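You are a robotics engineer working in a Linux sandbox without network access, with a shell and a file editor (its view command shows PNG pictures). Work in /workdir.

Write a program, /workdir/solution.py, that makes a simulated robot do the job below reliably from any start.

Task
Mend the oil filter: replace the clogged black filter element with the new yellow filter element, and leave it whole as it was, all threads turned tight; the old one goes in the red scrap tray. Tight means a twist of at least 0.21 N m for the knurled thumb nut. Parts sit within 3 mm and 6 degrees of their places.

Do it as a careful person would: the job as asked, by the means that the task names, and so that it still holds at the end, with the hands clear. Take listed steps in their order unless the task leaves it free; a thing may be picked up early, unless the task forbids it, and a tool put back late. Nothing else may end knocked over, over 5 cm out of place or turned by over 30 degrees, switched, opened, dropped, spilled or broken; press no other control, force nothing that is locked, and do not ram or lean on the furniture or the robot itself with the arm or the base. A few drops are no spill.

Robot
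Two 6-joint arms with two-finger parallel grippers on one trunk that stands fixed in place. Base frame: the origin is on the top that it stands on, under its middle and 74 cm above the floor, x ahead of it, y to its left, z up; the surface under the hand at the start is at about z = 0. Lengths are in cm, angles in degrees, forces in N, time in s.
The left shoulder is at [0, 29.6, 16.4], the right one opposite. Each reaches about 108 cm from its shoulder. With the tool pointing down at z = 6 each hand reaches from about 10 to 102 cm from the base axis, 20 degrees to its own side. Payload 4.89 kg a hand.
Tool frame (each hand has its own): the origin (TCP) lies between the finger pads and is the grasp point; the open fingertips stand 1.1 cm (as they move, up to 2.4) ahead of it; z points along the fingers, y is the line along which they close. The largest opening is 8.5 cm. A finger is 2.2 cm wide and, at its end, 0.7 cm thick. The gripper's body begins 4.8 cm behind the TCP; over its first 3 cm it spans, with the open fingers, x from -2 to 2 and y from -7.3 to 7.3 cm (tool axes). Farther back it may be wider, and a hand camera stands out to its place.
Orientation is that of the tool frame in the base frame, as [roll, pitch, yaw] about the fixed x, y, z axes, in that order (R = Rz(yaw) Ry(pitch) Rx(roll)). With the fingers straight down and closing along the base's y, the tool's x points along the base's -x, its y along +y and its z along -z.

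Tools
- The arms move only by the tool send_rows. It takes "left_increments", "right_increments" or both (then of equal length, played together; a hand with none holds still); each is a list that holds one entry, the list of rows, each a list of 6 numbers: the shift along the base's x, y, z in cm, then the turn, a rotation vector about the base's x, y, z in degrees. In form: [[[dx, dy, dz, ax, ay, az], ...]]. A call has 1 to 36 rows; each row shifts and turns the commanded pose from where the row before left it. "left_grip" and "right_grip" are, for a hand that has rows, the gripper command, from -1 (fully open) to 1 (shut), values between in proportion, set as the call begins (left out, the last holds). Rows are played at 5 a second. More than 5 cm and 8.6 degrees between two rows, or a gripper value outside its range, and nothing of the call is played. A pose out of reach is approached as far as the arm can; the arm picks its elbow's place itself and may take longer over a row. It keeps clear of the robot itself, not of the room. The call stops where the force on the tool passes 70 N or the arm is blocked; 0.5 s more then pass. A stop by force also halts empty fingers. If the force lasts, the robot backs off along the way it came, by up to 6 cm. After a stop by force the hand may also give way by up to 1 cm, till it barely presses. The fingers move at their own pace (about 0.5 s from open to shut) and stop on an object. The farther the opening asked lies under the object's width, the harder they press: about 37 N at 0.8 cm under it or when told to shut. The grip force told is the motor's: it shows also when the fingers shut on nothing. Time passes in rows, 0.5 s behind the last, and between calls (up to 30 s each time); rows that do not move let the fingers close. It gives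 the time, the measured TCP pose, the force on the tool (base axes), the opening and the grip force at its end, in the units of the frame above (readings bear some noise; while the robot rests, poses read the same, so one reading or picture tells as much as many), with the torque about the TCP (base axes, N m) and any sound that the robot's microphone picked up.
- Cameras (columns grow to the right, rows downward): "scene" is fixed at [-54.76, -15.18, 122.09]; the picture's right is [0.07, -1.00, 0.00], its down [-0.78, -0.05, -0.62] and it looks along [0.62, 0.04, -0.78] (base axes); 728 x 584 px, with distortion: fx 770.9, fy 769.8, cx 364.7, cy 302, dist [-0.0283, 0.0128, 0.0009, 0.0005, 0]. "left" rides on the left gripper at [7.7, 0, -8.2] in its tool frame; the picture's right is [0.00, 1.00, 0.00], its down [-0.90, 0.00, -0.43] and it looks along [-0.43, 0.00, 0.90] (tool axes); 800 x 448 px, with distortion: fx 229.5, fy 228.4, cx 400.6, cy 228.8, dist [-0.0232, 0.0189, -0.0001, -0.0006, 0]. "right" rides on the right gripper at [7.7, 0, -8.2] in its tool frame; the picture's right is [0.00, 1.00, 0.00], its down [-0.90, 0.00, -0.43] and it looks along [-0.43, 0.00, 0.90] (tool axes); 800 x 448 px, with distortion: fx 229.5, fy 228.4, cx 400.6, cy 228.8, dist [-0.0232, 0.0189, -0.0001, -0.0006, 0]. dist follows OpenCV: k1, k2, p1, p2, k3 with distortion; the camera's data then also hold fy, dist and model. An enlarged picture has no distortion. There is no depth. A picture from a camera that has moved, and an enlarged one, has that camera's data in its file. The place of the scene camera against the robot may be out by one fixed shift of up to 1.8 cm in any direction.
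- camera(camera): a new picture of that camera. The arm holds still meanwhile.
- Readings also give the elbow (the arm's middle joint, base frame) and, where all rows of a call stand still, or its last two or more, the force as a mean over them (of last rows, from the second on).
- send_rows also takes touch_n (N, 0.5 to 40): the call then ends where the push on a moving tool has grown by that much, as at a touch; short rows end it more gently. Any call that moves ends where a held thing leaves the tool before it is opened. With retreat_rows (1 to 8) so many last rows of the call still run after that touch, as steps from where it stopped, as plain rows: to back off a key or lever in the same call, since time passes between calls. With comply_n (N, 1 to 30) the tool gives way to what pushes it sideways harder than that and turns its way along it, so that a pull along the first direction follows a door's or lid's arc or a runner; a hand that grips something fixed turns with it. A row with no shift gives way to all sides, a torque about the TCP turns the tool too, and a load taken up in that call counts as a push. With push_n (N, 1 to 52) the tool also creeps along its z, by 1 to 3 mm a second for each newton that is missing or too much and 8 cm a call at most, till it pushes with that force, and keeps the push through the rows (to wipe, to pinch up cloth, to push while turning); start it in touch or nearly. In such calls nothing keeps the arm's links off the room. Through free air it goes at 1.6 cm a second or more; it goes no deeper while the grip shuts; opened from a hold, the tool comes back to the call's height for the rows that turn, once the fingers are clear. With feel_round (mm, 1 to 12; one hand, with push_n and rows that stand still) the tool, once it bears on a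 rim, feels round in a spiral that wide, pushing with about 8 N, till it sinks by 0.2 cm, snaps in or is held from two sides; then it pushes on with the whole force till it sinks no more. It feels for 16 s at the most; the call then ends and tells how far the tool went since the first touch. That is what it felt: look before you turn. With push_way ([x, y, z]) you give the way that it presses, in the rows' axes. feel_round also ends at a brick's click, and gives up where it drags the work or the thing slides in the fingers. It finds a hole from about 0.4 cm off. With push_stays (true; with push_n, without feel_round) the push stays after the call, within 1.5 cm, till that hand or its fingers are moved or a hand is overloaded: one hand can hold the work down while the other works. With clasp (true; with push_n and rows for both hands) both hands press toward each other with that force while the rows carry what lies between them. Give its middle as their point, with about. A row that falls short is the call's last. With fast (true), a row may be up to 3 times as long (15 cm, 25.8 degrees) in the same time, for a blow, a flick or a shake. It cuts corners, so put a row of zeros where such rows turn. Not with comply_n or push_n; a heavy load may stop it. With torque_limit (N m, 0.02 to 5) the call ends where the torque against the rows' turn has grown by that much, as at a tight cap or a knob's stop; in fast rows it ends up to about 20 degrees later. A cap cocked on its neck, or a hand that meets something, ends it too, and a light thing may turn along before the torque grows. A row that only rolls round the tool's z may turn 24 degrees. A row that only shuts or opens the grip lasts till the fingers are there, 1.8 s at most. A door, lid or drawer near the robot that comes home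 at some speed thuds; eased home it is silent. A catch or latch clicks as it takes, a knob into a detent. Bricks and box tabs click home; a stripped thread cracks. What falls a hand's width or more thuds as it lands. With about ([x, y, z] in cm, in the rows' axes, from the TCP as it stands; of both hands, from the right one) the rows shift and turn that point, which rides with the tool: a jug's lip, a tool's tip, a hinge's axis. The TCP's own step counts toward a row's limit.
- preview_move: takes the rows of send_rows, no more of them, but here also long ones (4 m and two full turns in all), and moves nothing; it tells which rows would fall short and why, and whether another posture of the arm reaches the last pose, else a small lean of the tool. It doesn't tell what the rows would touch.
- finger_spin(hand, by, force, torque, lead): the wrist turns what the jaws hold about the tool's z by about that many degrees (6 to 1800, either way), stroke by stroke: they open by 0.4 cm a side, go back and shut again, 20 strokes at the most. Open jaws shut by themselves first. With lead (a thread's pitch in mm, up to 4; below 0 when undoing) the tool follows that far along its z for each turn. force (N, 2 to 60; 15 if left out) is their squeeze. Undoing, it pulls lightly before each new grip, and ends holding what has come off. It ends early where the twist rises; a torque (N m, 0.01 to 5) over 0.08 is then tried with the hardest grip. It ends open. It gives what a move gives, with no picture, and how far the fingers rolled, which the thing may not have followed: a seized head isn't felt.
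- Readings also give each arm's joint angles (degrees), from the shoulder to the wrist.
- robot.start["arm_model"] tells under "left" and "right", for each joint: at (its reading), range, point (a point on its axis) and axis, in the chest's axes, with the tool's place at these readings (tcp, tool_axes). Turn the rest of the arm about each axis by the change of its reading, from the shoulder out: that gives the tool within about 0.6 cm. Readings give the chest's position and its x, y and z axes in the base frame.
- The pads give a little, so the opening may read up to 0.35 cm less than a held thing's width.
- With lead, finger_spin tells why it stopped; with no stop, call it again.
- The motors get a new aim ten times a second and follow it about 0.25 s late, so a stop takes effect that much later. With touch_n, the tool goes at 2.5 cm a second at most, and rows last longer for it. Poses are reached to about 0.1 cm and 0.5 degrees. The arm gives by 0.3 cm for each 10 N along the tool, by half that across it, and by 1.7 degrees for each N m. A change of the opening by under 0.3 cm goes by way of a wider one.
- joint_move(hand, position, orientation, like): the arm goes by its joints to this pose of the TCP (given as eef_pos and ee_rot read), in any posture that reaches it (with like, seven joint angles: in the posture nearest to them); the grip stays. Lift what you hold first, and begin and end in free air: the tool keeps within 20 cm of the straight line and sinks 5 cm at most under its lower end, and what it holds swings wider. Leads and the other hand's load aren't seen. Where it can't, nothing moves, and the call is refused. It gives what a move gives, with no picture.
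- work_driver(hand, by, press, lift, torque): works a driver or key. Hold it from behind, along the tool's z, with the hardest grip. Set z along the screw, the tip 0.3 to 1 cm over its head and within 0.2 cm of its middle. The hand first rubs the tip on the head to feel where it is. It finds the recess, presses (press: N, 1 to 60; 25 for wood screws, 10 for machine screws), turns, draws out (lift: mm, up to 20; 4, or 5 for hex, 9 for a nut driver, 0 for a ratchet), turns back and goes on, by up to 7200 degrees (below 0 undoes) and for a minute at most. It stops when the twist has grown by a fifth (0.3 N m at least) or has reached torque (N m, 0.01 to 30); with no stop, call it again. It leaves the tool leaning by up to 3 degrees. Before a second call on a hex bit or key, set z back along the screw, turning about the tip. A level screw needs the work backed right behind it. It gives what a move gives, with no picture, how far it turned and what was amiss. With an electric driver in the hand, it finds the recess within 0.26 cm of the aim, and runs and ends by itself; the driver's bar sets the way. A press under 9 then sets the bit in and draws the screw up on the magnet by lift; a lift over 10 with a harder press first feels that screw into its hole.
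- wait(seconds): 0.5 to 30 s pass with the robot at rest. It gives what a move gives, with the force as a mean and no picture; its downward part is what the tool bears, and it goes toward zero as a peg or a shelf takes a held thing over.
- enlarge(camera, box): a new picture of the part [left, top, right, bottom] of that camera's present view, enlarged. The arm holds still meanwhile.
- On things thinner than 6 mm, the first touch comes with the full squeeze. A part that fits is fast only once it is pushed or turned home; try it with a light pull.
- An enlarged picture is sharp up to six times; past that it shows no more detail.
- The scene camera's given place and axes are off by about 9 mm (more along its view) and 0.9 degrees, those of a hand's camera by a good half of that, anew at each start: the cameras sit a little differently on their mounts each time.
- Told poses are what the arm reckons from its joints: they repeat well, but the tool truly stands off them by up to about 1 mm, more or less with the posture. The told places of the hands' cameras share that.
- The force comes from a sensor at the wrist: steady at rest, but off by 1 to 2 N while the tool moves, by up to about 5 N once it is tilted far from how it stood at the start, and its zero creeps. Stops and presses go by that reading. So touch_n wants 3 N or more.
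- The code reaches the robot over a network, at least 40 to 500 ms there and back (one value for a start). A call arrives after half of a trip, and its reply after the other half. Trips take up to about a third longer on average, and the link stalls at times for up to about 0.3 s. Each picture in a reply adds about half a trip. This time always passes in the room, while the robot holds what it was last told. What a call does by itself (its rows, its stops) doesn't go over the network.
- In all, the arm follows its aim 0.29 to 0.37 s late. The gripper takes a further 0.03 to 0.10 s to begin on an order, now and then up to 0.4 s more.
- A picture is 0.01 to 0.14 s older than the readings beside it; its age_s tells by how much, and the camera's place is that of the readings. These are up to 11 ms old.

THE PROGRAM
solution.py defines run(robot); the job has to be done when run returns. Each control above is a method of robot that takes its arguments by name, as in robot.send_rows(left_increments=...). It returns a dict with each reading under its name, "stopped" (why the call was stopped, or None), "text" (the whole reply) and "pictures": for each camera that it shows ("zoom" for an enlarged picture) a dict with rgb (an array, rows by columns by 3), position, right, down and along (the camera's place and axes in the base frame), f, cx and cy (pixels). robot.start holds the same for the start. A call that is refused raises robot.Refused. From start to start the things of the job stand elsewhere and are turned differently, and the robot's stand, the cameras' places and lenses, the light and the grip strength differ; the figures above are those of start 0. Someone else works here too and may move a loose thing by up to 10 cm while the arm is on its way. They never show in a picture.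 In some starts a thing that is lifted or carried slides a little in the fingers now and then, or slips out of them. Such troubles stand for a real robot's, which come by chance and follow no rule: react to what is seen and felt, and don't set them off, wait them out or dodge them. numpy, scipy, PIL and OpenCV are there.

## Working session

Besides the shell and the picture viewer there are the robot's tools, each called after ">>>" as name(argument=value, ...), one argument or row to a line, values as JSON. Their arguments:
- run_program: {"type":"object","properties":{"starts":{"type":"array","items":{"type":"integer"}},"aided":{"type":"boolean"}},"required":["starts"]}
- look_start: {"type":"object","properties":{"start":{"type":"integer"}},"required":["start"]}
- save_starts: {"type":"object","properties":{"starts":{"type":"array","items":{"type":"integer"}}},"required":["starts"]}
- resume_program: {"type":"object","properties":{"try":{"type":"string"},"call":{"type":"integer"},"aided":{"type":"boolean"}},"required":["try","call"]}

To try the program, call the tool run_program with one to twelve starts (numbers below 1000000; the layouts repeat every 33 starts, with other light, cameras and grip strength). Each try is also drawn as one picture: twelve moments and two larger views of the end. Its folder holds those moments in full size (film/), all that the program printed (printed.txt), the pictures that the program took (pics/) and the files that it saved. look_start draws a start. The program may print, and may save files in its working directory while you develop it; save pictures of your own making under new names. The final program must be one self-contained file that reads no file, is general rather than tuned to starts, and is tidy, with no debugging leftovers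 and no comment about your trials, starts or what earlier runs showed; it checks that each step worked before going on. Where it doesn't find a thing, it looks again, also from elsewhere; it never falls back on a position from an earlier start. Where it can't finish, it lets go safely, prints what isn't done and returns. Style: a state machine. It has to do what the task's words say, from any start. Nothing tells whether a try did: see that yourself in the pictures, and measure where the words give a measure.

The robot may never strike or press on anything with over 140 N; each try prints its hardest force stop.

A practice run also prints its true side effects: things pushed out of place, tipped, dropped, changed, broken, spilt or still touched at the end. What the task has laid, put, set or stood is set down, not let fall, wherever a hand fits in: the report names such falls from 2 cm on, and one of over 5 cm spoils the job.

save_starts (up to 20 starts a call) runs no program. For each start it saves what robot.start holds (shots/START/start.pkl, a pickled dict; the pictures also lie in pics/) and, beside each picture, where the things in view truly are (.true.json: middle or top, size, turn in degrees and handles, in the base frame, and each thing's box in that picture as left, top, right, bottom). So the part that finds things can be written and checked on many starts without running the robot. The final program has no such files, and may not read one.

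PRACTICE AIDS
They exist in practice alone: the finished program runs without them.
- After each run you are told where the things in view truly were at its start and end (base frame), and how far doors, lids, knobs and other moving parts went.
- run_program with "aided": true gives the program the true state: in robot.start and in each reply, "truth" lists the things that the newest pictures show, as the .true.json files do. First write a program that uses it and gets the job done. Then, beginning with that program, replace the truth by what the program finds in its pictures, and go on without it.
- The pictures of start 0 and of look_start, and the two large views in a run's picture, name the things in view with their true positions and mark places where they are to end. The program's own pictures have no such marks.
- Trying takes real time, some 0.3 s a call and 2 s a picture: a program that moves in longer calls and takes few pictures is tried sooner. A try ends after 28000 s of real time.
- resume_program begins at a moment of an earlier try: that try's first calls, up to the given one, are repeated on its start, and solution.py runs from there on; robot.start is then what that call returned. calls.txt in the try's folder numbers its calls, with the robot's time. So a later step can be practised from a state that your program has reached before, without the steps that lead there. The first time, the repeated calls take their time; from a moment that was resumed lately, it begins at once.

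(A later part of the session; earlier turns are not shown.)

```bash
cd /workdir && cat src/60_work.py
```

```text
LEAD = 0.125 / 360
NUT_OPENING = 4.8
NUT_GRIP = 1.55
PULL_FORCE = 2.5
SEAT_TORQUE = 0.12
TIGHT_TORQUE = 0.33
NUT_LOOSE = 13.65


class Fitter(Lookout):
    """Takes parts up, sets them down and fits them."""

    def take(self, part):
        """Get the part into the right hand, upright, from wherever it is."""
        hand = self.right
        for holder in (self.left, self.right):
            if holder.load and (holder is self.left or holder.load is not part or not self.sits_well(hand)):
                self.set_aside(holder)
        if part.place == LOST:
            self.find(self.busy_hand(), part)
        if part.place == FILTER:
            self.lift_off(part)
        elif part.place == TABLE:
            self.bring_in_reach(part)
            self.pick_up(hand, part, part.grips_from_above(part.pose))

    def busy_hand(self):
        return self.right if self.left.resting is not None else self.left

    @staticmethod
    def sits_well(hand):
        return abs(hand.grasp[3]) < 8 and abs(hand.grasp[0]) < 0.7 and hand.grasp[2] > -hand.load.grip - 1.3

    def bring_in_reach(self, part):
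        """Move and turn a loose part till it stands where the right hand can take it from above."""
        for least in [ROOMY if part is self.new else 0.5] + [0.5] * 7:
            if part.place != TABLE:
                break
            part.slack = 0.0
            if (part.upright() and part.misses < 2 and not self.in_tray(part)
                    and self.stance(self.right, part.grips_from_above(part.pose), part.opening, part).room > least):
                return
            hand, stance = self.best_grip(part)
            if stance.room < -0.3 or part.misses > 2:
                self.drag_clear(part)
            else:
                self.pick_up(hand, part, stance.goal[None])
                self.set_aside(hand)
        raise Trouble(f"the {part.name} does not stand where it was put")

    def best_hand(self, goals, opening, part, cost):
        stances = {hand: self.stance(hand, goals, opening, part, cost + 0.3 * (hand is self.left))
                   for hand in (self.right, self.left)}
        return max(stances.items(), key=lambda entry: entry[1].merit)

    def best_grip(self, part):
        """The hand and the stance that get at the part with the least slack; after a miss, others get a turn."""
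        grips, cost = part.grips(part.pose)
        cost = cost + self.dice.random(len(cost)) * 2 * (part.misses > 0)
        for part.slack in (0.0, 0.8, 1.5):
            hand, stance = self.best_hand(grips, part.opening, part, cost)
            if stance.room > -0.3:
                break
        return hand, stance

    def drag_clear(self, part):
        """Roll or slide a cornered part out into the open, with the tips of the shut fingers on its top."""
        part.slack, part.misses = 1.0, 0
        ways = np.c_[np.cos(np.radians(YAWS)), np.sin(np.radians(YAWS)), np.zeros((len(YAWS), 2))]
        things = np.vstack([self.obstacles(part)] + [[*arm.links.base[:2], 3, 9] for arm in (self.left, self.right)])
        way = (gap(part.balls() + 2 * ways[:, None], things) + gap(part.balls() + 5 * ways[:, None], things)).argmax()
        start = part.pose[:2] - 0.8 * ways[way, :2]
        goals = np.array([pose(start, part.top() + FINGER_TIP, yaw) for yaw in YAWS])
        hand, stance = self.best_hand(goals, 0.5, part, 0.5 * np.abs(np.sin(np.radians(YAWS - YAWS[way]))))
        goal = self.hover(hand, stance.goal[None], 0.5, part)
        hand.shut()
        if hand.feel(goal[2] + 1.5 - hand.aim[2], 4, 1.0) or hand.feel(-2.3, 4, 0.2):
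            pressing = raised(hand.aim, -0.18)
            hand.play([pressing, *between(pressing, pressing + np.r_[4 * ways[way, :2], 0, 0, 0, 0], 0.4)])
        hand.rise_to(TRAVEL_Z)
        hand.open(FULL_OPEN)
        self.find(hand, part)

    def pick_up(self, hand, part, grips):
        """Take a loose part up, looking at it again from just above it and from between the fingers."""
        grip, planned = self.hover(hand, grips, part.opening, part), part.pose
        hand.open(part.opening)
        for height in (part.top() + 4.8, grip[2]):
            height += part.pose[2] - planned[2]
            if hand.feel(height - hand.aim[2], 5, 1.0) and hand.aim[2] > height + 0.8:
                part.place, part.misses = LOST, part.misses + 1
                raise Trouble(f"the fingers met something on the way to the {part.name}")
            if not self.examine(hand, part) or apart(part.pose, planned) > 1.5:
                part.place, part.misses = LOST, part.misses + 1
                raise Trouble(f"the {part.name} is not where it was")
            change = part.pose - planned
            hand.settle(np.r_[grip[:2] + change[:2], hand.aim[2], grip[3] + change[3], grip[4:]], 0.1)
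        self.grip(hand, part)
        hand.rise_to(max(self.travel_height(hand, hand.aim), hand.aim[2] + 6))
        part.slack, part.misses = 0.0, 0
        self.measure_grasp(hand)

    @staticmethod
    def grip(hand, part):
        hand.note_grasp(part.pose)
        if abs(hand.shut() - 2 * part.radius) > 0.45:
            part.place, part.misses = LOST, part.misses + 1
            raise Trouble(f"the fingers did not close on the {part.name}")
        hand.grasp[1] = 0
        hand.load, part.place = part, HAND

    def lift_off(self, part):
        """Draw a part off the stud."""
        hand = self.right
        if part is self.nut:
            self.unscrew()
        else:
            part.pose[:2] = self.stud
            grip = self.hover(hand, part.grips_from_above(part.pose), part.opening, FILTER)
            hand.open(part.opening)
            if not self.on_stud(hand, part):
                part.place = LOST
                raise Trouble(f"the {part.name} does not show on the filter")
            self.come_down(hand, np.r_[part.pose[:2] if part.pose[2] > part.seat + 0.5 else self.stud,
                                       max(part.pose[2] - 0.3, part.seat) + part.grip, grip[3:]])
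            part.pose[:3] = hand.measured()[:3] - part.grip * UP
            self.grip(hand, part)
        if hand.feel(self.travel_height(hand, hand.aim) - hand.aim[2], 10, 1.0):
            raise Trouble(f"the {part.name} did not come up: {hand.reading['stopped']}")
        self.measure_grasp(hand)

    @staticmethod
    def come_down(hand, goal):
        """Line the open hand up above goal and lower it there."""
        hand.settle(np.r_[goal[:2], hand.aim[2], goal[3:]])
        if hand.feel(goal[2] - hand.aim[2], 5, 1.0):
            raise Trouble("the fingers met something on the way down")

    def lower(self, hand, z, step=0.4):
        """Lower the load till it bears on something; returns how far its middle then is above z."""
        hand.feel(z - 0.7 - hand.load_pose()[2], 4, step)
        self.measure_grasp(hand)
        return hand.load_pose()[2] - z

    def let_go(self, hand, place):
        """Leave the load where it is and rise clear of it."""
        part = hand.load
        part.place, part.pose = place, hand.load_pose()
        hand.open(part.opening)
        hand.rise_to(TRAVEL_Z)

    def stand(self, hand, target, still_there=None):
        """Lower the load to the pose target and let go; still_there checks the place once more from close by."""
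        part = hand.load
        seen = self.measure_grasp(hand)
        if seen and still_there is None and not hand.view().is_bare(target, part.radius + 1.2):
            raise Trouble(f"the place for the {part.name} is taken")
        goal = hand.pose_for(target)
        hand.move(np.r_[goal[:2], min(hand.aim[2], goal[2] + 8.5), goal[3:]])
        blocked = hand.feel(goal[2] + 3.2 - hand.aim[2], 5, 1.0)
        if still_there and not still_there():
            raise Trouble(f"the place for the {part.name} has changed")
        if blocked or self.lower(hand, target[2]) > (1.1 if seen else 3.0):
            raise Trouble(f"something is in the way of the {part.name}")
        self.let_go(hand, TABLE)
        part.pose[2:] = target[2:]
        if not self.examine(hand, part):
            self.find(hand, part)

    def set_aside(self, hand):
        """Put the load on a free place of the table: upright if the hand can lean that far, else on its side."""
        part = hand.load
        pitch = set_down_pitch(hand.grasp[3])
        xy, goals = self.free_spot(hand, pitch)
        self.taken_spots.append(xy)
        goal = self.hover(hand, goals, part.opening)
        self.stand(hand, pose(xy, part.middle(pitch), goal[3], pitch))
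        self.taken_spots.pop()

    def put_in_tray(self, hand):
        part, planned = hand.load, self.tray
        z = TRAY_FLOOR + part.height / 2
        shifts = np.array([[x, y, 0] for x in (0, -2.2, 2.2) for y in (0, -3, 3)]) @ turn_of(planned).T
        goals = np.vstack([self.set_downs(hand, planned[:3] + shift, z) for shift in shifts])
        goal = self.hover(hand, goals, part.opening, cost=np.repeat(0.2 * apart(shifts, (0, 0)), len(YAWS)))
        above = hand.aim
        self.find_tray(hand)
        if apart(self.tray, planned) > 1.5 or apart(hand.aim, above) > 0.5:
            raise Trouble("the scrap tray has been moved")
        self.stand(hand, pose(hand.load_pose(), z, goal[3]), lambda: TRAY_SHAPE.likeness(hand.view(), self.tray) > 0.65)

    def aim_at_stud(self, hand):
        """Hold the load upright just over the stud's tip."""
        part = hand.load
        for _ in range(2):
            if not self.measure_grasp(hand) or not self.sits_well(hand):
                self.set_aside(hand)
                raise Trouble(f"the {part.name} sat badly in the fingers")
            hand.settle(hand.pose_for(pose(self.stud, STUD_TIP + 0.7 + part.height / 2, hand.aim[3])))

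    def slide_on(self, part):
        """Bring a part down over the stud, and feel it in where it meets a rim on the way to its seat."""
        hand = self.right
        self.take(part)
        self.hover(hand, self.set_downs(hand, self.stud, part.seat), part.opening, FILTER)
        self.aim_at_stud(hand)
        for _ in range(4):
            if self.lower(hand, part.seat) < 0.3:
                self.let_go(hand, FILTER)
                return
            if not self.sits_well(hand):
                break
            hand.play([hand.aim] * 5, push_n=10, feel_round=3)
        raise Trouble(f"the {part.name} does not go down over the stud")

    def seated(self, part):
        """Whether the part sits on its seat, as the right hand sees it from above."""
        hand = self.right
        if apart(hand.aim, self.stud) > 1 or hand.aim[2] > TRAVEL_Z + 1:
            self.hover(hand, np.array([pose(self.stud, TRAVEL_Z, yaw) for yaw in YAWS]), hand.opening)
        if not self.on_stud(hand, part):
            self.find(hand, part)
        return part.place == FILTER and abs(part.pose[2] - part.seat) < 0.35

    def arc(self):
        """The widest range of yaws through which the right hand can turn the nut."""
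        hand = self.right
        self.hover(hand, np.array([pose(self.stud, self.nut.seat + NUT_GRIP, yaw) for yaw in YAWS]),
                   NUT_OPENING, FILTER)
        yaws = hand.links.facing(hand.aim) + np.arange(-150.0, 151.0, 5.0)
        poses = np.array([pose(self.stud, self.nut.seat + NUT_GRIP, yaw) for yaw in yaws])
        obstacles = np.vstack([self.obstacles(FILTER), self.left.balls()])
        runs = ndimage.label(hand.links.clearance(poses, NUT_OPENING, obstacles) > 0.8)[0]
        free = yaws[runs == np.bincount(runs)[1:].argmax() + 1] if runs.any() else []
        if len(free) < 19:
            raise Trouble("no room to turn the nut")
        return free[0], free[-1]

    def open_round_nut(self, yaw):
        """Bring the open fingers round the nut on the stud."""
        hand = self.right
        hand.open(NUT_OPENING)
        self.travel(hand, pose(self.stud, TRAVEL_Z, yaw))
        if not self.on_stud(hand, self.nut):
            self.nut.place = LOST
            raise Trouble("the thumb nut does not show on the filter")
        self.nut.pose = pose(self.stud, max(self.nut.pose[2] - 0.1, self.nut.seat), 0)
        self.come_down(hand, pose(self.stud, self.nut.pose[2] + NUT_GRIP, yaw))

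    def swing_to(self, yaw):
        """Let go of the nut and turn the open hand round it."""
        hand, goal = self.right, pose(self.stud, self.nut.pose[2] + NUT_GRIP, yaw)
        hand.open(NUT_OPENING)
        hand.follow(between(hand.aim, goal, turn=22), still=2)
        hand.settle(goal, 0.06)

    def gauge_stud(self):
        """Grip the tight nut from two sides: that draws the hand onto the stud's axis.

        Returns close views of the nut between the fingers.
        """
        hand, (low, _) = self.right, self.arc()
        self.open_round_nut(low + 90)
        lines, views = [], []
        for yaw in (low + 90, low):
            hand.settle(pose(self.stud, hand.aim[2], yaw))
            if abs(hand.shut() - 2 * self.nut.radius) > 0.45:
                raise Trouble("the fingers did not close on the thumb nut")
            closing = axes_of(hand.measured())[:2, 1]
            lines.append(np.r_[closing, closing @ hand.measured()[:2]])
            views.append(hand.close_view(NUT_SHAPE, self.nut.pose))
            hand.open(NUT_OPENING)
        self.stud = np.linalg.solve(np.array(lines)[:, :2], np.array(lines)[:, 2])
        hand.rise_to(TRAVEL_Z)
        return views

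    def pull_at_nut(self):
        """Shut the fingers on the nut and lift them a little; returns how hard its thread holds them back."""
        hand = self.right
        hand.rest()
        level, free_force = hand.aim, hand.read("ft_force")[2]
        hand.follow([raised(level, 0.35)], opening=0, pause=5, still=3)
        pull = free_force - hand.read("ft_force")[2]
        if abs(hand.read("grip_width") - 2 * self.nut.radius) > 0.45:
            self.nut.place = LOST
            raise Trouble("the thumb nut has left the stud")
        hand.follow([level])
        return pull

    def turn_nut(self, by, **options):
        """One stroke with the nut in the fingers, following its thread; returns whether the twist stopped it."""
        hand = self.right
        rise = np.clip(self.nut.pose[2] + LEAD * by, self.nut.seat, NUT_LOOSE) - self.nut.pose[2]
        stopped = hand.play(between(hand.aim, hand.aim + (0, 0, rise, by, 0, 0), turn=20), still=2, **options)
        if stopped and "torque" not in stopped:
            raise Trouble(f"the right arm stopped: {stopped}")
        self.nut.pose[2] += rise
        self.nut.place, hand.load = FILTER, None
        return stopped is not None

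    def unscrew(self):
        """Turn the nut off, stroke by stroke, and end holding it."""
        low, high = self.arc()
        self.open_round_nut(low)
        for _ in range(int(3300 / (high - low)) + 1):
            if self.pull_at_nut() < PULL_FORCE:
                self.grip(self.right, self.nut)
                return
            self.turn_nut(high - low)
            self.swing_to(low)
        raise Trouble("the thumb nut has not come off")

    def set_nut_on_stud(self, yaw):
        """Bring the nut down on the stud's tip and keep hold of it."""
        hand, nut = self.right, self.nut
        self.travel(hand, pose(self.stud, TRAVEL_Z, yaw))
        self.aim_at_stud(hand)
        if abs(hand.grasp[3]) > 3 or hand.grasp[2] < -nut.grip - 0.7:
            self.set_aside(hand)
            raise Trouble("the thumb nut sat badly in the fingers")
        if abs(self.lower(hand, NUT_LOOSE + 0.1, step=0.2)) > 0.5:
            raise Trouble("the thumb nut has missed the stud")
        hand.move(raised(hand.aim, -0.1))
        nut.pose = pose(self.stud, NUT_LOOSE, 0)

    def screw_down(self):
        """Turn the nut on, stroke by stroke, till it meets the housing; returns the middle of the strokes."""
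        hand, nut = self.right, self.nut
        if nut.place == LOST:
            self.find(hand, nut)
        if nut.place != FILTER:
            self.take(nut)
        low, high = self.arc()
        if hand.load:
            self.set_nut_on_stud(high)
        else:
            self.open_round_nut(high)
            hand.shut()
        for turned_by in np.arange(0, 3400, high - low):
            if self.turn_nut(low - high, torque_limit=SEAT_TORQUE):
                nut.pose[2] = nut.seat
                return (low + high) / 2
            self.swing_to(high)
            if self.pull_at_nut() < PULL_FORCE:
                nut.pose[2] = NUT_LOOSE
                if turned_by > 800:
                    self.grip(hand, nut)
                    raise Trouble("the thumb nut has not caught its thread")
        raise Trouble("the thumb nut has not come to its seat")

    def tighten(self, yaw):
        """Turn the seated nut on in small steps till the wrist has twice read enough twist."""
        hand = self.right
        self.swing_to(yaw + 25)
        hand.rest()
        zero = hand.read("ft_torque")[2]
        hand.shut()
        twists = [0.0, 0.0]
        while sorted(twists)[-2] < TIGHT_TORQUE and len(twists) < 18:
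            hand.follow([hand.aim - (0, 0, 0, 3, 0, 0)], still=1)
            twists.append(hand.read("ft_torque")[2] - zero)
        hand.open(NUT_OPENING)
        hand.rise_to(TRAVEL_Z)
        if sorted(twists)[-2] < TIGHT_TORQUE - 0.07:
            raise Trouble("the thumb nut has not come tight")
        return sorted(twists)[-2]
```

```bash
cd /workdir && cat src/70_job.py && cat dev/spy.py && cat dev/drop.json && cat dev/ed.py dev/off.py dev/build.sh dev/tr.sh
```

```text
class Job(Fitter):
    """The state machine: each state does one step, checks it and names the next state.

    A state that meets trouble is entered again, and picks up from where things then are.
    """

    TRIES = 14

    def look_round(self):
        for hand in (self.left, self.right):
            if hand.aim[2] < LOOKOUT_Z:
                hand.rise_to(LOOKOUT_Z)
        self.survey()
        return self.learn_left_camera

    def learn_left_camera(self):
        self.stud = self.learn_camera(self.left, self.views_round_nut(self.left), 1.0)
        self.nut.pose[:2] = self.stud
        return self.learn_right_camera

    def learn_right_camera(self):
        views = self.views_round_nut(self.right)
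        self.stud = self.learn_camera(self.right, views, 1.0)
        self.learn_camera(self.right, views + self.gauge_stud(), 0.04)
        return self.get_element_ready

    def get_element_ready(self):
        self.put_by(self.new)
        return self.remove_nut

    def put_by(self, part):
        """Get the part, from wherever it is, to stand on the table within the right hand's reach."""
        if part.place == LOST:
            self.find(self.busy_hand(), part)
        if part.place == FILTER:
            self.lift_off(part)
        for hand in (self.left, self.right):
            if hand.load:
                self.set_aside(hand)
        self.bring_in_reach(part)

    def remove_nut(self):
        self.put_by(self.nut)
        return self.remove_housing

    def remove_housing(self):
        self.put_by(self.housing)
        return self.scrap_old_element

    def scrap_old_element(self):
        if self.old.place == LOST:
            self.find(self.right, self.old)
        if not self.in_tray(self.old):
            self.take(self.old)
            self.put_in_tray(self.right)
        self.find_tray(self.right)
        if not self.in_tray(self.old):
            raise Trouble("the old element is not in the tray")
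        return self.check_work if self.nut.place == FILTER else self.fit_new_element

    def fit(self, part):
        if part.place == LOST:
            self.find(self.busy_hand(), part)
        if part.place != FILTER or not self.seated(part):
            self.slide_on(part)
            if not self.seated(part):
                raise Trouble(f"the {part.name} does not sit on its seat")

    def fit_new_element(self):
        self.fit(self.new)
        return self.fit_housing

    def fit_housing(self):
        self.fit(self.housing)
        return self.fit_nut

    def fit_nut(self):
        twist = self.tighten(self.screw_down())
        print(f"The thumb nut is tightened with {twist:.2f} N m.")
        if not self.seated(self.nut):
            self.put_by(self.nut)
            raise Trouble("the thumb nut came tight above its seat")
        return self.check_work

    def check_work(self):
        hand = self.right
        self.hover(hand, np.array([pose(self.old.pose, TRAVEL_Z + 4, yaw) for yaw in YAWS]), hand.opening)
        if not self.examine(hand, self.old):
            self.find(hand, self.old)
        self.find_tray(hand)
        if not self.in_tray(self.old):
            return self.scrap_old_element
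        self.park(hand, 45)
        return None

    def recover(self):
        """Get the hands up and clear again, with their loads if they still have them."""
        for hand in (self.right, self.left):
            if hand.resting is not None:
                continue
            hand.rest()
            part = hand.load
            if part and hand.read("grip_width") < 2 * part.radius - 0.8:
                part.place, part.pose, hand.load = LOST, hand.load_pose(), None
            if not hand.load and hand.read("gripper_force") > 5:
                hand.open(max(hand.read("grip_width") + 1.6, part.opening if part else 0))
            rise = self.travel_height(hand, hand.aim) - hand.aim[2]
            if rise > 0.3 and hand.feel(rise, 10, 1.0) and hand.load:
                self.let_go(hand, FILTER if apart(hand.aim, self.stud) < 2 else LOST)

    def give_up(self, state):
        """Leave things safe, and say what is not done."""
        for hand in (self.right, self.left):
            for _ in range(3):
                if hand.load:
                    self.attempt(lambda: self.set_aside(hand))
        print(f"Not done: stopped at the step '{state.__name__.replace('_', ' ')}'.")
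        for part in self.parts:
            print(f"The {part.name} is {part.place}.")

    def attempt(self, action):
        """Run an action; returns whether it went through, and its result."""
        try:
            return True, action()
        except (Trouble, self.right.robot.Refused) as trouble:
            print(f"Trouble: {trouble}.")
        try:
            self.recover()
        except (Trouble, self.right.robot.Refused) as trouble:
            print(f"Trouble while getting clear: {trouble}.")
        return False, None

    def run(self):
        state, entered = self.look_round, Counter()
        while state:
            entered[state] += 1
            if entered[state] > self.TRIES:
                self.give_up(state)
                return
            went_through, following = self.attempt(state)
            if went_through:
                state = following
        print("Done: the new element is in, the nut is tight and the old element is in the tray.")


def run(robot):
    Job(robot).run()


# ---- development wrapper (not part of the final program) ----
import json, functools, time, traceback, sys
np.set_printoptions(precision=2,suppress=True,linewidth=200)
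LOG=[]; DET=open('detail.txt','w'); _p=print; STACK=[]
class Spy:
    def __init__(s,robot): s.r=robot; s.start=robot.start; s.Refused=robot.Refused; s.truth=robot.start.get("truth"); s.last=robot.start; s.n=0
    def __getattr__(s,n):
        f=getattr(s.r,n)
        def g(**k):
            r=f(**k); s.n+=1
            if "truth" in r: s.truth=r["truth"]
            if "time_s" in r: s.last=r
            if r.get("pictures"):
                LOG.append(dict(tag="/".join(STACK[-3:]),cam=k["camera"],kind=n,truth=s.truth,read={a:b for a,b in s.last.items() if a.endswith(("pos","rot","width"))},mount=getattr(JOB,k["camera"]).mount.tolist(),white=getattr(JOB,k["camera"]).white.tolist()))
            if "time_s" in r:
                h='left' if 'left_increments' in k else 'right'
                extra=[l for l in r["text"].split("\n") if not l.startswith(("left_","right_","chest","time_s","left joints","right joints","head pan"))]
                if STACK and STACK[-1].startswith('tighten'): D('tw',r['right_ft_torque'][2],r['right_grip_width'])
                if extra: D("   !"," | ".join(e.replace("the force on the tool changed by as much as was asked","touch").split("; the commanded")[0] for e in extra)[:150],r[h+'_eef_pos'],r[h+'_ft_force'],r[h+'_grip_width'])
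            return r
        return g
def D(*a): _p(f"{SPY.n:3} {SPY.last['time_s']:6.1f}"," "*len(STACK),*a,file=DET); DET.flush()
def print(*a):
    D("PRINT",*a); _p(SPY.n,*a)
def truth_of(part):
    for t in SPY.truth or []:
        if {'thumb nut':'nut','housing':'hous','old element':'black','new element':'yellow'}[part.name] in t['name']: return np.array(t['centre']),t['tilt']
def show(a): return a.name if hasattr(a,'name') else a.__name__ if hasattr(a,'__name__') else np.round(a,2) if isinstance(a,(np.ndarray,float)) and np.size(a)<8 else '.' if isinstance(a,(np.ndarray,list,View)) else tuple(show(b) for b in a) if isinstance(a,tuple) else a
def traced(cls,name,after=None,quiet=False):
    f=getattr(cls,name)
    @functools.wraps(f)
    def g(self,*a,**k):
        if not quiet: D(name,*[show(x) for x in a])
        STACK.append(name+" "+" ".join(x.name for x in a if isinstance(x,Part))); t=time.process_time()
        try: r=f(self,*a,**k)
        finally: STACK.pop()
        if quiet or after: D(name if quiet else " ->",*([show(x) for x in a if hasattr(x,'name')] if quiet else []),show(r),*(after(self,r,*a) if after else ()),f"[{time.process_time()-t:.1f}s]" if time.process_time()-t>1.5 else "")
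        return r
    setattr(cls,name,g)
LASTQ={}
for nm in('support','likeness'):
    def mk(nm):
        f=getattr(Shape,nm)
        def g(self,v,p):
            r=f(self,v,p); LASTQ.setdefault(nm,[]).append(round(float(r),2)); return r
        setattr(Shape,nm,g)
    mk(nm)
def q():
    r=f"sup {max(LASTQ.get('support',[0]))} lik {max(LASTQ.get('likeness',[0]))}"; LASTQ.clear(); return r
def err(part,p):
    t=truth_of(part); return ("ERR",p[:3]-t[0],t[1]) if t and p is not None else ()
for n in "look_round learn_left_camera get_element_ready learn_right_camera remove_nut remove_housing scrap_old_element fit_new_element fit_housing fit_nut check_work recover pick_up lift_off set_aside put_in_tray slide_on unscrew screw_down tighten find set_nut_on_stud".split(): traced(Job,n)
traced(Job,'examine',lambda s,r,h,p,*a:(p.pose,q(),*err(p,p.pose)),True)
traced(Job,'measure_grasp',lambda s,r,h:(h.grasp,h.load_pose()[:3],q(),*err(h.load,h.load_pose())),True)
traced(Job,'hover',lambda s,r,h,*a:("clr",round(float(h.links.clearance(r,h.opening,s.obstacles(a[2] if len(a)>2 else None))[0]),1),s.other(h).resting),True)
traced(Job,'survey',lambda s,r:(s.stud,s.new.pose,s.tray,len(s.leaflet),q()))
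traced(Job,'find_tray',lambda s,r,h:(s.tray,q()),True)
traced(Job,'learn_camera',lambda s,r,h,*a:(h.mount,h.white,q()),True)
traced(Job,'gauge_stud',lambda s,r:(s.stud,),True)
traced(Job,'pull_at_nut',lambda s,r:(s.right.read('ft_force'),s.right.measured()[:3],round(s.nut.pose[2],2)),True); traced(Job,'drag_clear'); traced(Job,'turn_nut',lambda s,r,b:(s.right.read('ft_force'),s.right.read('ft_torque')[2]),True)
traced(Job,'free_spot',None,True); traced(Job,'bring_in_reach'); traced(Job,'arc',None,True); traced(Job,'lower',lambda s,r,h,*a:(h.read('ft_force'),q()),True)
traced(View,'is_bare',None,True)
import os
DROPS=json.load(open('/workdir/dev/drop.json')) if os.path.exists('/workdir/dev/drop.json') else []
_follow=Hand.follow
def follow(self,poses,**k):
    poses=list(poses)
    if self.load and not k and poses[-1][2]>17 and len(poses)>3 and self.aim[2]>17:
        for d in DROPS:
            if d[0]==self.load.name and d[1] in "/".join(STACK):
                DROPS.remove(d); n=np.random.default_rng(SPY.n).integers(1,len(poses)-1) if len(d)<3 else d[2]
                _follow(self,poses[:n]); op=self.opening; D("TEST DROP",d,self.aim)
                self.play(poses[n:n+3],opening=op+1.2); self.play([self.aim],opening=0); self.opening=op
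                raise Trouble("test drop")
    return _follow(self,poses,**k)
Hand.follow=follow
def run(robot):
    global SPY,JOB
    SPY=Spy(robot); JOB=Job(SPY)
    try: JOB.run()
    except Exception: D(traceback.format_exc()); raise
    finally: json.dump(LOG,open("log.json","w"))
[["new element","slide_on"],["old element","put_in_tray"],["housing","remove_housing"]]
def sub(f,a,b,n=1):
    f='/workdir/src/'+f; s=open(f).read(); assert s.count(a)>=1,(f,a); assert n==0 or s.count(a)==n,(f,a,s.count(a)); open(f,'w').write(s.replace(a,b))
def span(f,a,b,new):
    f='/workdir/src/'+f; s=open(f).read(); i=s.index(a); j=s.index(b,i) if b else len(s); open(f,'w').write(s[:i]+new+s[j:])
import sys,pickle,time; sys.path.insert(0,'/workdir/dev')
from data import *
g=lib('10','20','30','40','50','60','70'); globals().update(g)
np.set_printoptions(precision=2,suppress=True,linewidth=200)
class R:
    start=pickle.load(open('/workdir/shots/0/start.pkl','rb'))
def job(run):
    J=Job(R); L=load(run)
    J.stud=np.array([T(l,'hous') for l in L if T(l,'hous')][0]['centre'][:2])
    t=[t for l in L for t in l['truth'] if 'tray' in t['name'] and 'centre' in t][0]; J.tray=pose(t['centre'],1.4,t['yaw'])
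    e=[T(l,'yellow') for l in L if T(l,'yellow')][0]; J.new.pose=pose(e['centre'],2.9,0); J.new.place=TABLE
    J.left.aim=J.left.links.rest_pose(-45); J.left.resting=-45
    views=[View(pic(l['path']),np.zeros(6),np.ones(3)) for l in L[:6]]
    J.map_leaflet(views)
    for view in views: view.hide((J.leaflet[:, None, :3] + turned((4, 0), (4, 3))[::6]).reshape(-1, 3))
    J.wall=wall_behind(views,J.stud)
    return J
#!/bin/sh
cd /workdir; cat src/[1-7]0_*.py > solution.py; [ "$1" = dev ] && cat dev/spy.py >> solution.py; python3 -c "import ast;ast.parse(open('/workdir/solution.py').read())"; wc -l solution.py
#!/bin/sh
# tr.sh run from to : trace between call numbers
awk -v a=$2 -v b=$3 '$1>=a && $1<=b' /workdir/runs/$1/detail.txt | grep -v "is_bare True" | cut -c1-${4:-190} | sed 's/  */ /g; s/\[ /[/g; s/ 0\. 0\. 0\. \]/]/'
```

```bash
cd /workdir && cat src/30_see.py
```

```text
class View:
    """A picture with its camera.

    mount corrects the camera's told shift and turn, and white is its colour cast.
    """

    def __init__(self, picture, mount, white):
        self.picture, self.white = picture, white
        self.size = np.array(picture["rgb"].shape[1::-1])
        told = np.array([picture["right"], picture["down"], picture["along"]], float)
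        self.axes = Rotation.from_rotvec(mount[3:], degrees=True).as_matrix() @ told
        self.position = picture["position"] + mount[:3] @ told
        self.focal = np.array([picture["f"], picture.get("fy", picture["f"])])
        self.centre = np.array([picture["cx"], picture["cy"]])
        self.dist = np.array(picture.get("dist", np.zeros(5)), float)
        self.hidden = np.zeros(self.size[::-1], np.uint8)
        self.found = {}

    def hide(self, points):
        """Note that these points, and all between them, block the view."""
        if len(points):
            cv2.fillConvexPoly(self.hidden, cv2.convexHull(np.round(self.project(points)).astype(np.int32)), 1)

    def project(self, points):
        local = (np.asarray(points, float) - self.position) @ self.axes.T
        flat = np.clip(local[..., :2] / np.maximum(local[..., 2:], 0.1), -4, 4)
        x, y = flat[..., 0], flat[..., 1]
        k1, k2, p1, p2, k3 = self.dist
        r2 = x * x + y * y
        radial = 1 + r2 * (k1 + r2 * (k2 + r2 * k3))
        bent = np.stack([x * radial + 2 * p1 * x * y + p2 * (r2 + 2 * x * x),
                         y * radial + 2 * p2 * x * y + p1 * (r2 + 2 * y * y)], -1)
        return bent * self.focal + self.centre

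    def rays(self, pixels):
        flat = (np.asarray(pixels, float).reshape(-1, 1, 2) - self.centre) / self.focal
        flat = cv2.undistortPoints(flat, np.eye(3), self.dist).reshape(-1, 2)
        return unit(np.c_[flat, np.ones(len(flat))] @ self.axes)

    def on_level(self, pixels, z):
        """The points at height z that show at these pixels."""
        rays = self.rays(pixels)
        return self.position + rays * ((z - self.position[2]) / np.minimum(rays[:, 2], -0.05))[:, None]

    def pixel_size(self, point):
        """How many cm a pixel spans at this point."""
        return max((point[:3] - self.position) @ self.axes[2], 1.0) / self.focal[0]

    def shades(self):
        """The picture, smoothed and without its colour cast."""
        if "shades" not in self.found:
            blur = np.clip(self.focal[0] / 500, 0.5, 1.5)
            smooth = cv2.GaussianBlur(self.picture["rgb"].astype(np.float32), (0, 0), blur)
            self.found["shades"] = smooth / self.white.astype(np.float32)
        return self.found["shades"]

    def blobs(self, colour):
        """The contours of all patches of this colour."""
        if colour not in self.found:
            top = self.shades().max(2) + 6
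            red, green, blue = np.moveaxis(self.shades(), 2, 0) / top
            mask = {"yellow": (green - blue > 0.2) & (red - green < 0.36) & (red - green > -0.1),
                    "blue": (blue - red > 0.3) & (blue - green > 0.19),
                    "red": (red - green > 0.24) & (green - blue < 0.16),
                    "black": (top < 0.5 * np.percentile(top, 85)) & (np.abs(red - blue - 0.12) < 0.16)}[colour]
            contours = cv2.findContours(mask.astype(np.uint8), cv2.RETR_EXTERNAL, cv2.CHAIN_APPROX_NONE)[0]
            self.found[colour] = [c[:, 0] for c in contours if len(c) >= 12]
        return self.found[colour]

    def is_bare(self, xy, radius):
        """Whether the table shows neither colours nor edges round this place."""
        disc = np.zeros_like(self.hidden)
        rim = self.project(turned((radius, 0)) + (*xy[:2], 0))
        cv2.fillConvexPoly(disc, np.round(rim).astype(np.int32), 1)
        shown = disc > cv2.dilate(self.hidden, np.ones((7, 7), np.uint8))
        shades = cv2.GaussianBlur(self.shades(), (0, 0), 1)
        top = shades.max(2) + 6
        marked = (np.ptp(shades, axis=2) > 0.22 * top) | (np.hypot(*np.gradient(top)) > 0.07 * top)
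        return marked[shown].sum() <= 0.015 * shown.sum()


def colour_cast(picture):
    """The colour that the grey table has in the picture's upper middle."""
    height, width = picture["rgb"].shape[:2]
    pixels = picture["rgb"][:height // 2, width // 4:-width // 4].reshape(-1, 3) + 1.0
    pixels = pixels[pixels.max(1) < 250]
    pixels = pixels[pixels.sum(1) >= np.median(pixels.sum(1))]
    return np.median(pixels / pixels.mean(1, keepdims=True), 0)


def turned(*profile):
    """Points on the rings (radius, height) of a round piece."""
    angles = np.linspace(0, 2 * np.pi, 48, endpoint=False)
    return np.vstack([np.c_[r * np.cos(angles), r * np.sin(angles), np.full(48, z)] for r, z in profile])


def outward(sides):
    """The outward normals of an outline's sides."""
    return sides[:, ::-1] * (1, -1) / (np.linalg.norm(sides, axis=1, keepdims=True) + 1e-9)


def outside(outline, pixels):
    """How far the pixels lie outside a convex outline."""
    normals = outward(np.roll(outline, -1, 0) - outline)
    return (pixels @ normals.T - (outline * normals).sum(1)).max(1)


def freedom(p, spread):
    """Steps by which pose p may well be off; spread gives them along its own axes, 0 for none."""
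    steps = np.diag(np.array(spread, float))[np.array(spread) > 0]
    steps[:, :3] = Rotation.from_euler("z", p[3], degrees=True).apply(steps[:, :3])
    return steps


def soften(errors, scale):
    """Errors weighed so that those far beyond scale hardly count."""
    return np.sign(errors) * np.sqrt(np.log1p((errors / scale) ** 2))


class Shape:
    """How a thing looks: its colour, and convex pieces given as points about its middle."""

    def __init__(self, colour, *pieces):
        self.colour, self.pieces = colour, pieces

    def points(self, p):
        turn = turn_of(p)
        return [p[:3] + piece @ turn.T for piece in self.pieces]

    def outlines(self, view, p):
        pieces = [view.project(piece) for piece in self.points(p)]
        return [piece[cv2.convexHull(piece.astype(np.float32), returnPoints=False)[:, 0]] for piece in pieces]

    def distance(self, view, p, pixels):
        """How far (cm) the pixels lie outside the nearest outline that the thing has at pose p."""
        distances = np.array([outside(outline, pixels) for outline in self.outlines(view, p)])
        return distances[np.abs(distances).argmin(0), np.arange(len(pixels))] * view.pixel_size(p)

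    def adjust(self, view, p, free, rim, scale):
        """The pose near p, reached by steps of free, whose outline runs along the rim's pixels."""
        if len(rim) < 10:
            return p
        scale = max(scale, 0.6 * view.pixel_size(p))

        def errors(steps):
            return np.r_[soften(self.distance(view, p + (steps - 9) @ free, rim), scale), steps - 9]

        steps = least_squares(errors, np.full(len(free), 9.0), diff_step=2e-4, xtol=1e-4, ftol=1e-4, max_nfev=15).x
        return p + (steps - 9) @ free

    def rough_fit(self, view, p, spread, reach=1.5):
        """The pose near p whose outline runs round the thing's colour."""
        pixels = np.vstack([np.zeros((0, 2))] + view.blobs(self.colour))
        pixels = pixels[((pixels > 1) & (pixels < view.size - 2)).all(1)]
        for within in (reach, reach / 2, reach / 4):
            rim = pixels[np.abs(self.distance(view, p, pixels)) < max(within, 2 * view.pixel_size(p))]
            p = self.adjust(view, p, freedom(p, spread), rim[::1 + len(rim) // 150], within / 3)
        return p

    def crossings(self, view, p, within):
        """Short lines of pixels across the outline at pose p, and how sharply the picture changes on them."""
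        reach = np.ceil(max(within / view.pixel_size(p), 3.0))
        outlines, lines = self.outlines(view, p), []
        order = np.argsort([np.linalg.norm(piece.mean(0) - view.position) for piece in self.points(p)])
        for rank, piece in enumerate(order):
            closed = np.vstack([outlines[piece], outlines[piece][:1]])
            length = np.r_[0, np.cumsum(np.linalg.norm(np.diff(closed, axis=0), axis=1))]
            marks = np.arange(0, length[-1], max(0.16 / view.pixel_size(p), 1.0))
            rim = np.stack([np.interp(marks, length, closed[:, axis]) for axis in (0, 1)], 1)
            normals = outward(np.roll(rim, -1, 0) - np.roll(rim, 1, 0))
            shown = np.ones(len(rim), bool)
            for nearer in order[:rank]:
                shown &= outside(outlines[nearer], rim) * view.pixel_size(p) > -0.06
            lines.append(rim[shown, None] + np.arange(-reach, reach + 1)[:, None] * normals[shown, None])
        lines = np.vstack(lines)
        shades = cv2.remap(view.shades(), lines.astype(np.float32), None, cv2.INTER_LINEAR,
                           borderMode=cv2.BORDER_REPLICATE)
        change = np.linalg.norm(np.gradient(shades, axis=1), axis=2) / (1.3 + 0.015 * shades.max(2))
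        return lines, np.where(change == ndimage.maximum_filter1d(change, 3, 1), change, 0)

    def sharp_rim(self, view, p, within):
        """The edge pixels close to the outline at pose p, and the share of the outline that has one."""
        lines, change = self.crossings(view, p, within)
        best = (change * np.hanning(change.shape[1])).argmax(1)
        rows = np.arange(len(lines))
        sharp = (change[rows, best] > 1) & (best > 0)
        return lines[rows, best][sharp], sharp.mean()

    def fine_fit(self, view, p, spread):
        """The pose near p whose outline runs along the most edges of the picture."""
        free = freedom(p, spread)
        draws = np.random.default_rng(0).normal(size=(4000, len(free)))
        for width, blur in ((1.0, 0.07), (0.5, 0.05), (0.2, 0.03)):
            lines, change = self.crossings(view, p, 1.2 * width)
            pixel, middle = view.pixel_size(p), change.shape[1] // 2
            merit = ndimage.maximum_filter1d(change ** 2 / (4 + change ** 2), int(2 * blur / pixel) | 1, 1)
            merit = ndimage.gaussian_filter1d(merit, blur / pixel, 1)
            merit[:, [0, -1]] = 0
            rim = lines[:, middle]
            shifts = np.array([self.distance(view, p, rim) - self.distance(view, p + 0.01 * step, rim)
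                               for step in free]) / (0.01 * pixel)
            columns = np.clip(np.round(width * draws @ shifts).astype(int) + middle, 0, 2 * middle)
            scores = merit[np.arange(len(rim)), columns].mean(1) - 0.004 * ((width * draws) ** 2).sum(1)
            p = p + width * draws[scores.argmax()] @ free
        for _ in range(2):
            p = self.adjust(view, p, free / 3, self.sharp_rim(view, p, 0.12)[0], 0.04)
        return p

    def support(self, view, p):
        """The share of the outline at pose p along which the picture shows an edge."""
        return self.sharp_rim(view, p, 0.08)[1]

    def likeness(self, view, p):
        """1 where the colour fills the outline at pose p and nothing round it, 0 where it doesn't show."""
        inside, colour = np.zeros((2,) + view.hidden.shape, np.uint8)
        area = 1.0
        for outline in self.outlines(view, p):
            cv2.fillConvexPoly(inside, np.round(outline * 16).astype(np.int32), 1, shift=4)
            area = max(area, cv2.contourArea(outline.astype(np.float32)))
        cv2.drawContours(colour, view.blobs(self.colour), -1, 1, cv2.FILLED)
        band = min(2 * int(np.sqrt(area) / 8) + 3, 61)
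        around = cv2.dilate(inside, np.ones((band, band), np.uint8)) - inside > view.hidden
        inside = inside > view.hidden
        return colour[inside].sum() / max(inside.sum(), area / 2) - colour[around].sum() / max(around.sum(), 1)

    def sightings(self, views, rests, turn=0):
        """Poses at which the thing seems to show in the views, the likeliest first, each with its score.

        rests are the ways in which it may lie, as (height of its middle, yaw, pitch); turn is the yaw's spread.
        """
        found = []
        for view in views:
            for blob in view.blobs(self.colour):
                for z, yaw, pitch in rests:
                    p = pose(view.on_level((blob.min(0) + blob.max(0)) / 2, z)[0], z, yaw, pitch)
                    area = max(cv2.contourArea(o.astype(np.float32)) for o in self.outlines(view, p))
                    if np.hypot(*p[:2]) > 75 or not 0.3 < cv2.contourArea(blob) / area < 1.8:
                        continue
                    p = self.rough_fit(view, p, (2, 2, 0, turn, 0, 0))
                    scores = sorted(self.likeness(other, p) for other in views)
                    found.append((np.mean(scores[len(views) // 2:]), p))
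        return sorted(found, key=lambda sighting: -sighting[0])


SHOULDER = [(1.92 + np.cos(angle), 1.96 + np.sin(angle)) for angle in np.radians([0, 15, 30, 45, 60, 90])]
NUT_SHAPE = Shape("yellow", turned((1.56, -0.33), (1.56, 0.85)), turned((1.56, 0.85)),
                  turned((1.12, -0.85), (1.12, -0.33)))
HOUSING_SHAPE = Shape("blue", turned((2.92, -3.78), *SHOULDER), turned((1.25, 2.85), (1.25, 3.9)),
                      turned((1.25, 3.86)))
ELEMENT_PIECES = turned((2.14, -2.9), (2.15, 2.9)), turned((2.19, 2.74), (2.19, 2.9))
TRAY_SHAPE = Shape("red", np.array([[x, y, z] for x in (-6.5, 6.5) for y in (-7.5, 7.5) for z in (-1.4, 1.4)]))


def calibrate(shape, views, p, sway):
    """The camera's mount, and the place of a thing that stood still near pose p in all these views.

    sway tells how far the thing may be from p sideways.
    """
    loose = np.array([1, 1, 1, 0, 0, 0])
    fits = [shape.fine_fit(view, shape.rough_fit(view, p, loose), 0.3 * loose) for view in views]
    rims = [shape.sharp_rim(view, fit, 0.12)[0] for view, fit in zip(views, fits)]
    spread = np.array([0.5, 0.5, 0.5, 0.6, 0.6, 0.6, sway, sway])

    def outcome(change):
        mount, shift = np.split(change * spread, [6])
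        return mount, p + np.r_[shift, 0, 0, 0, 0], [View(view.picture, mount, view.white) for view in views]

    def errors(change, scale):
        _, place, corrected = outcome(change - 9)
        return np.concatenate([0.25 * soften(shape.distance(view, place, rim), scale)
                               for view, rim in zip(corrected, rims)] + [change - 9])

    change = np.full(8, 9.0)
    for scale in (0.5, 0.15, 0.04):
        change = least_squares(errors, change, args=(scale,), diff_step=1e-4, ftol=1e-5, max_nfev=20).x
    mount, place, corrected = outcome(change - 9)
    return mount, place, np.median([shape.support(view, place) for view in corrected])


def marks_in_space(first, second):
    """Where the marks lie that show in two views taken side by side."""
    greys = [cv2.cvtColor(view.picture["rgb"], cv2.COLOR_RGB2GRAY) for view in (first, second)]
    corners = cv2.goodFeaturesToTrack(cv2.GaussianBlur(greys[0], (0, 0), 1), 900, 0.004, 5)
    if corners is None:
        return np.zeros((0, 3))
    there = cv2.calcOpticalFlowPyrLK(*greys, corners, None, winSize=(13, 13), maxLevel=4)[0]
    back = cv2.calcOpticalFlowPyrLK(*greys[::-1], there, None, winSize=(13, 13), maxLevel=4)[0]
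    rays, others = first.rays(corners), second.rays(there)
    normals = np.cross(rays, others)
    depths = (np.cross(second.position - first.position, others) * normals).sum(1) / ((normals ** 2).sum(1) + 1e-9)
    points = first.position + depths[:, None] * rays
    miss = np.linalg.norm(second.project(points) - there[:, 0], axis=1)
    return points[(np.linalg.norm(back - corners, axis=2)[:, 0] < 0.5) & (miss < 1.5) & (depths > 10) & (depths < 80)]


def sheet_through(marks):
    """Balls that fill the upright sheet in which most of the marks lie, down to the table."""
    if len(marks) < 60:
        return np.zeros((0, 4))
    a, b, c = marks[np.random.default_rng(0).integers(len(marks), size=(3, 400))]
    normals = unit(np.cross(b - a, c - a) + 1e-6 * UP)
    inside = (np.abs(normals @ marks.T - (normals * a).sum(1)[:, None]) < 0.7) & (np.abs(normals[:, 2:]) < 0.85)
    marks = marks[inside[inside.sum(1).argmax()]]
    if len(marks) < 50:
        return np.zeros((0, 4))
    middle = marks.mean(0)
    normal = np.linalg.svd(marks - middle, full_matrices=False)[2][2]
    normal *= -np.sign(normal[:2] @ middle[:2])
    across = unit(np.cross(UP, normal))
    upward = np.cross(normal, across)
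    offsets = np.sort((marks - middle) @ across)
    offsets = max(np.split(offsets, np.flatnonzero(np.diff(offsets) > 6) + 1), key=len)
    left, right = np.percentile(offsets, [1, 99]) + (-1, 1)
    bottom, top = -middle[2] / upward[2], np.percentile((marks - middle) @ upward, 99.5) + 2.5
    centres = [middle + u * across + v * upward - 0.8 * normal
               for u in np.linspace(left, right, int((right - left) / 2.8) + 2)
               for v in np.linspace(bottom, top, int((top - bottom) / 2.8) + 2)]
    return np.c_[centres, np.full(len(centres), 2.2)]


def wall_behind(views, xy):
    """The wall behind this place as one huge ball: it begins along the line where the light table ends."""
    angles, distances, radius = np.radians(np.arange(-30, 76, 1.5)), np.arange(30.0, 70.0), 1e4
    normals = np.c_[np.cos(angles), np.sin(angles), 0 * angles][:, None, None]
    lines = (*xy, 0) + distances[:, None, None] * normals + np.arange(-60, 61, 2)[:, None] * np.cross(UP, normals)
    darkening = 0
    for view in views:
        pixels = view.project(lines).reshape(-1, lines.shape[2], 2).astype(np.float32)
        light = np.where(view.hidden, np.nan, view.shades().sum(2) + 1)
        light = cv2.remap(light, pixels, None, cv2.INTER_LINEAR, borderValue=np.nan).reshape(lines.shape[:3])
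        darkening += np.nansum(np.clip(1 - light[:, 2:] / light[:, :-2], 0, 0.2), 2)
    angle, distance = np.unravel_index(darkening.argmax(), darkening.shape)
    return np.r_[(*xy, 0) + (distances[distance] + radius) * normals[angle, 0, 0], radius][None]
```

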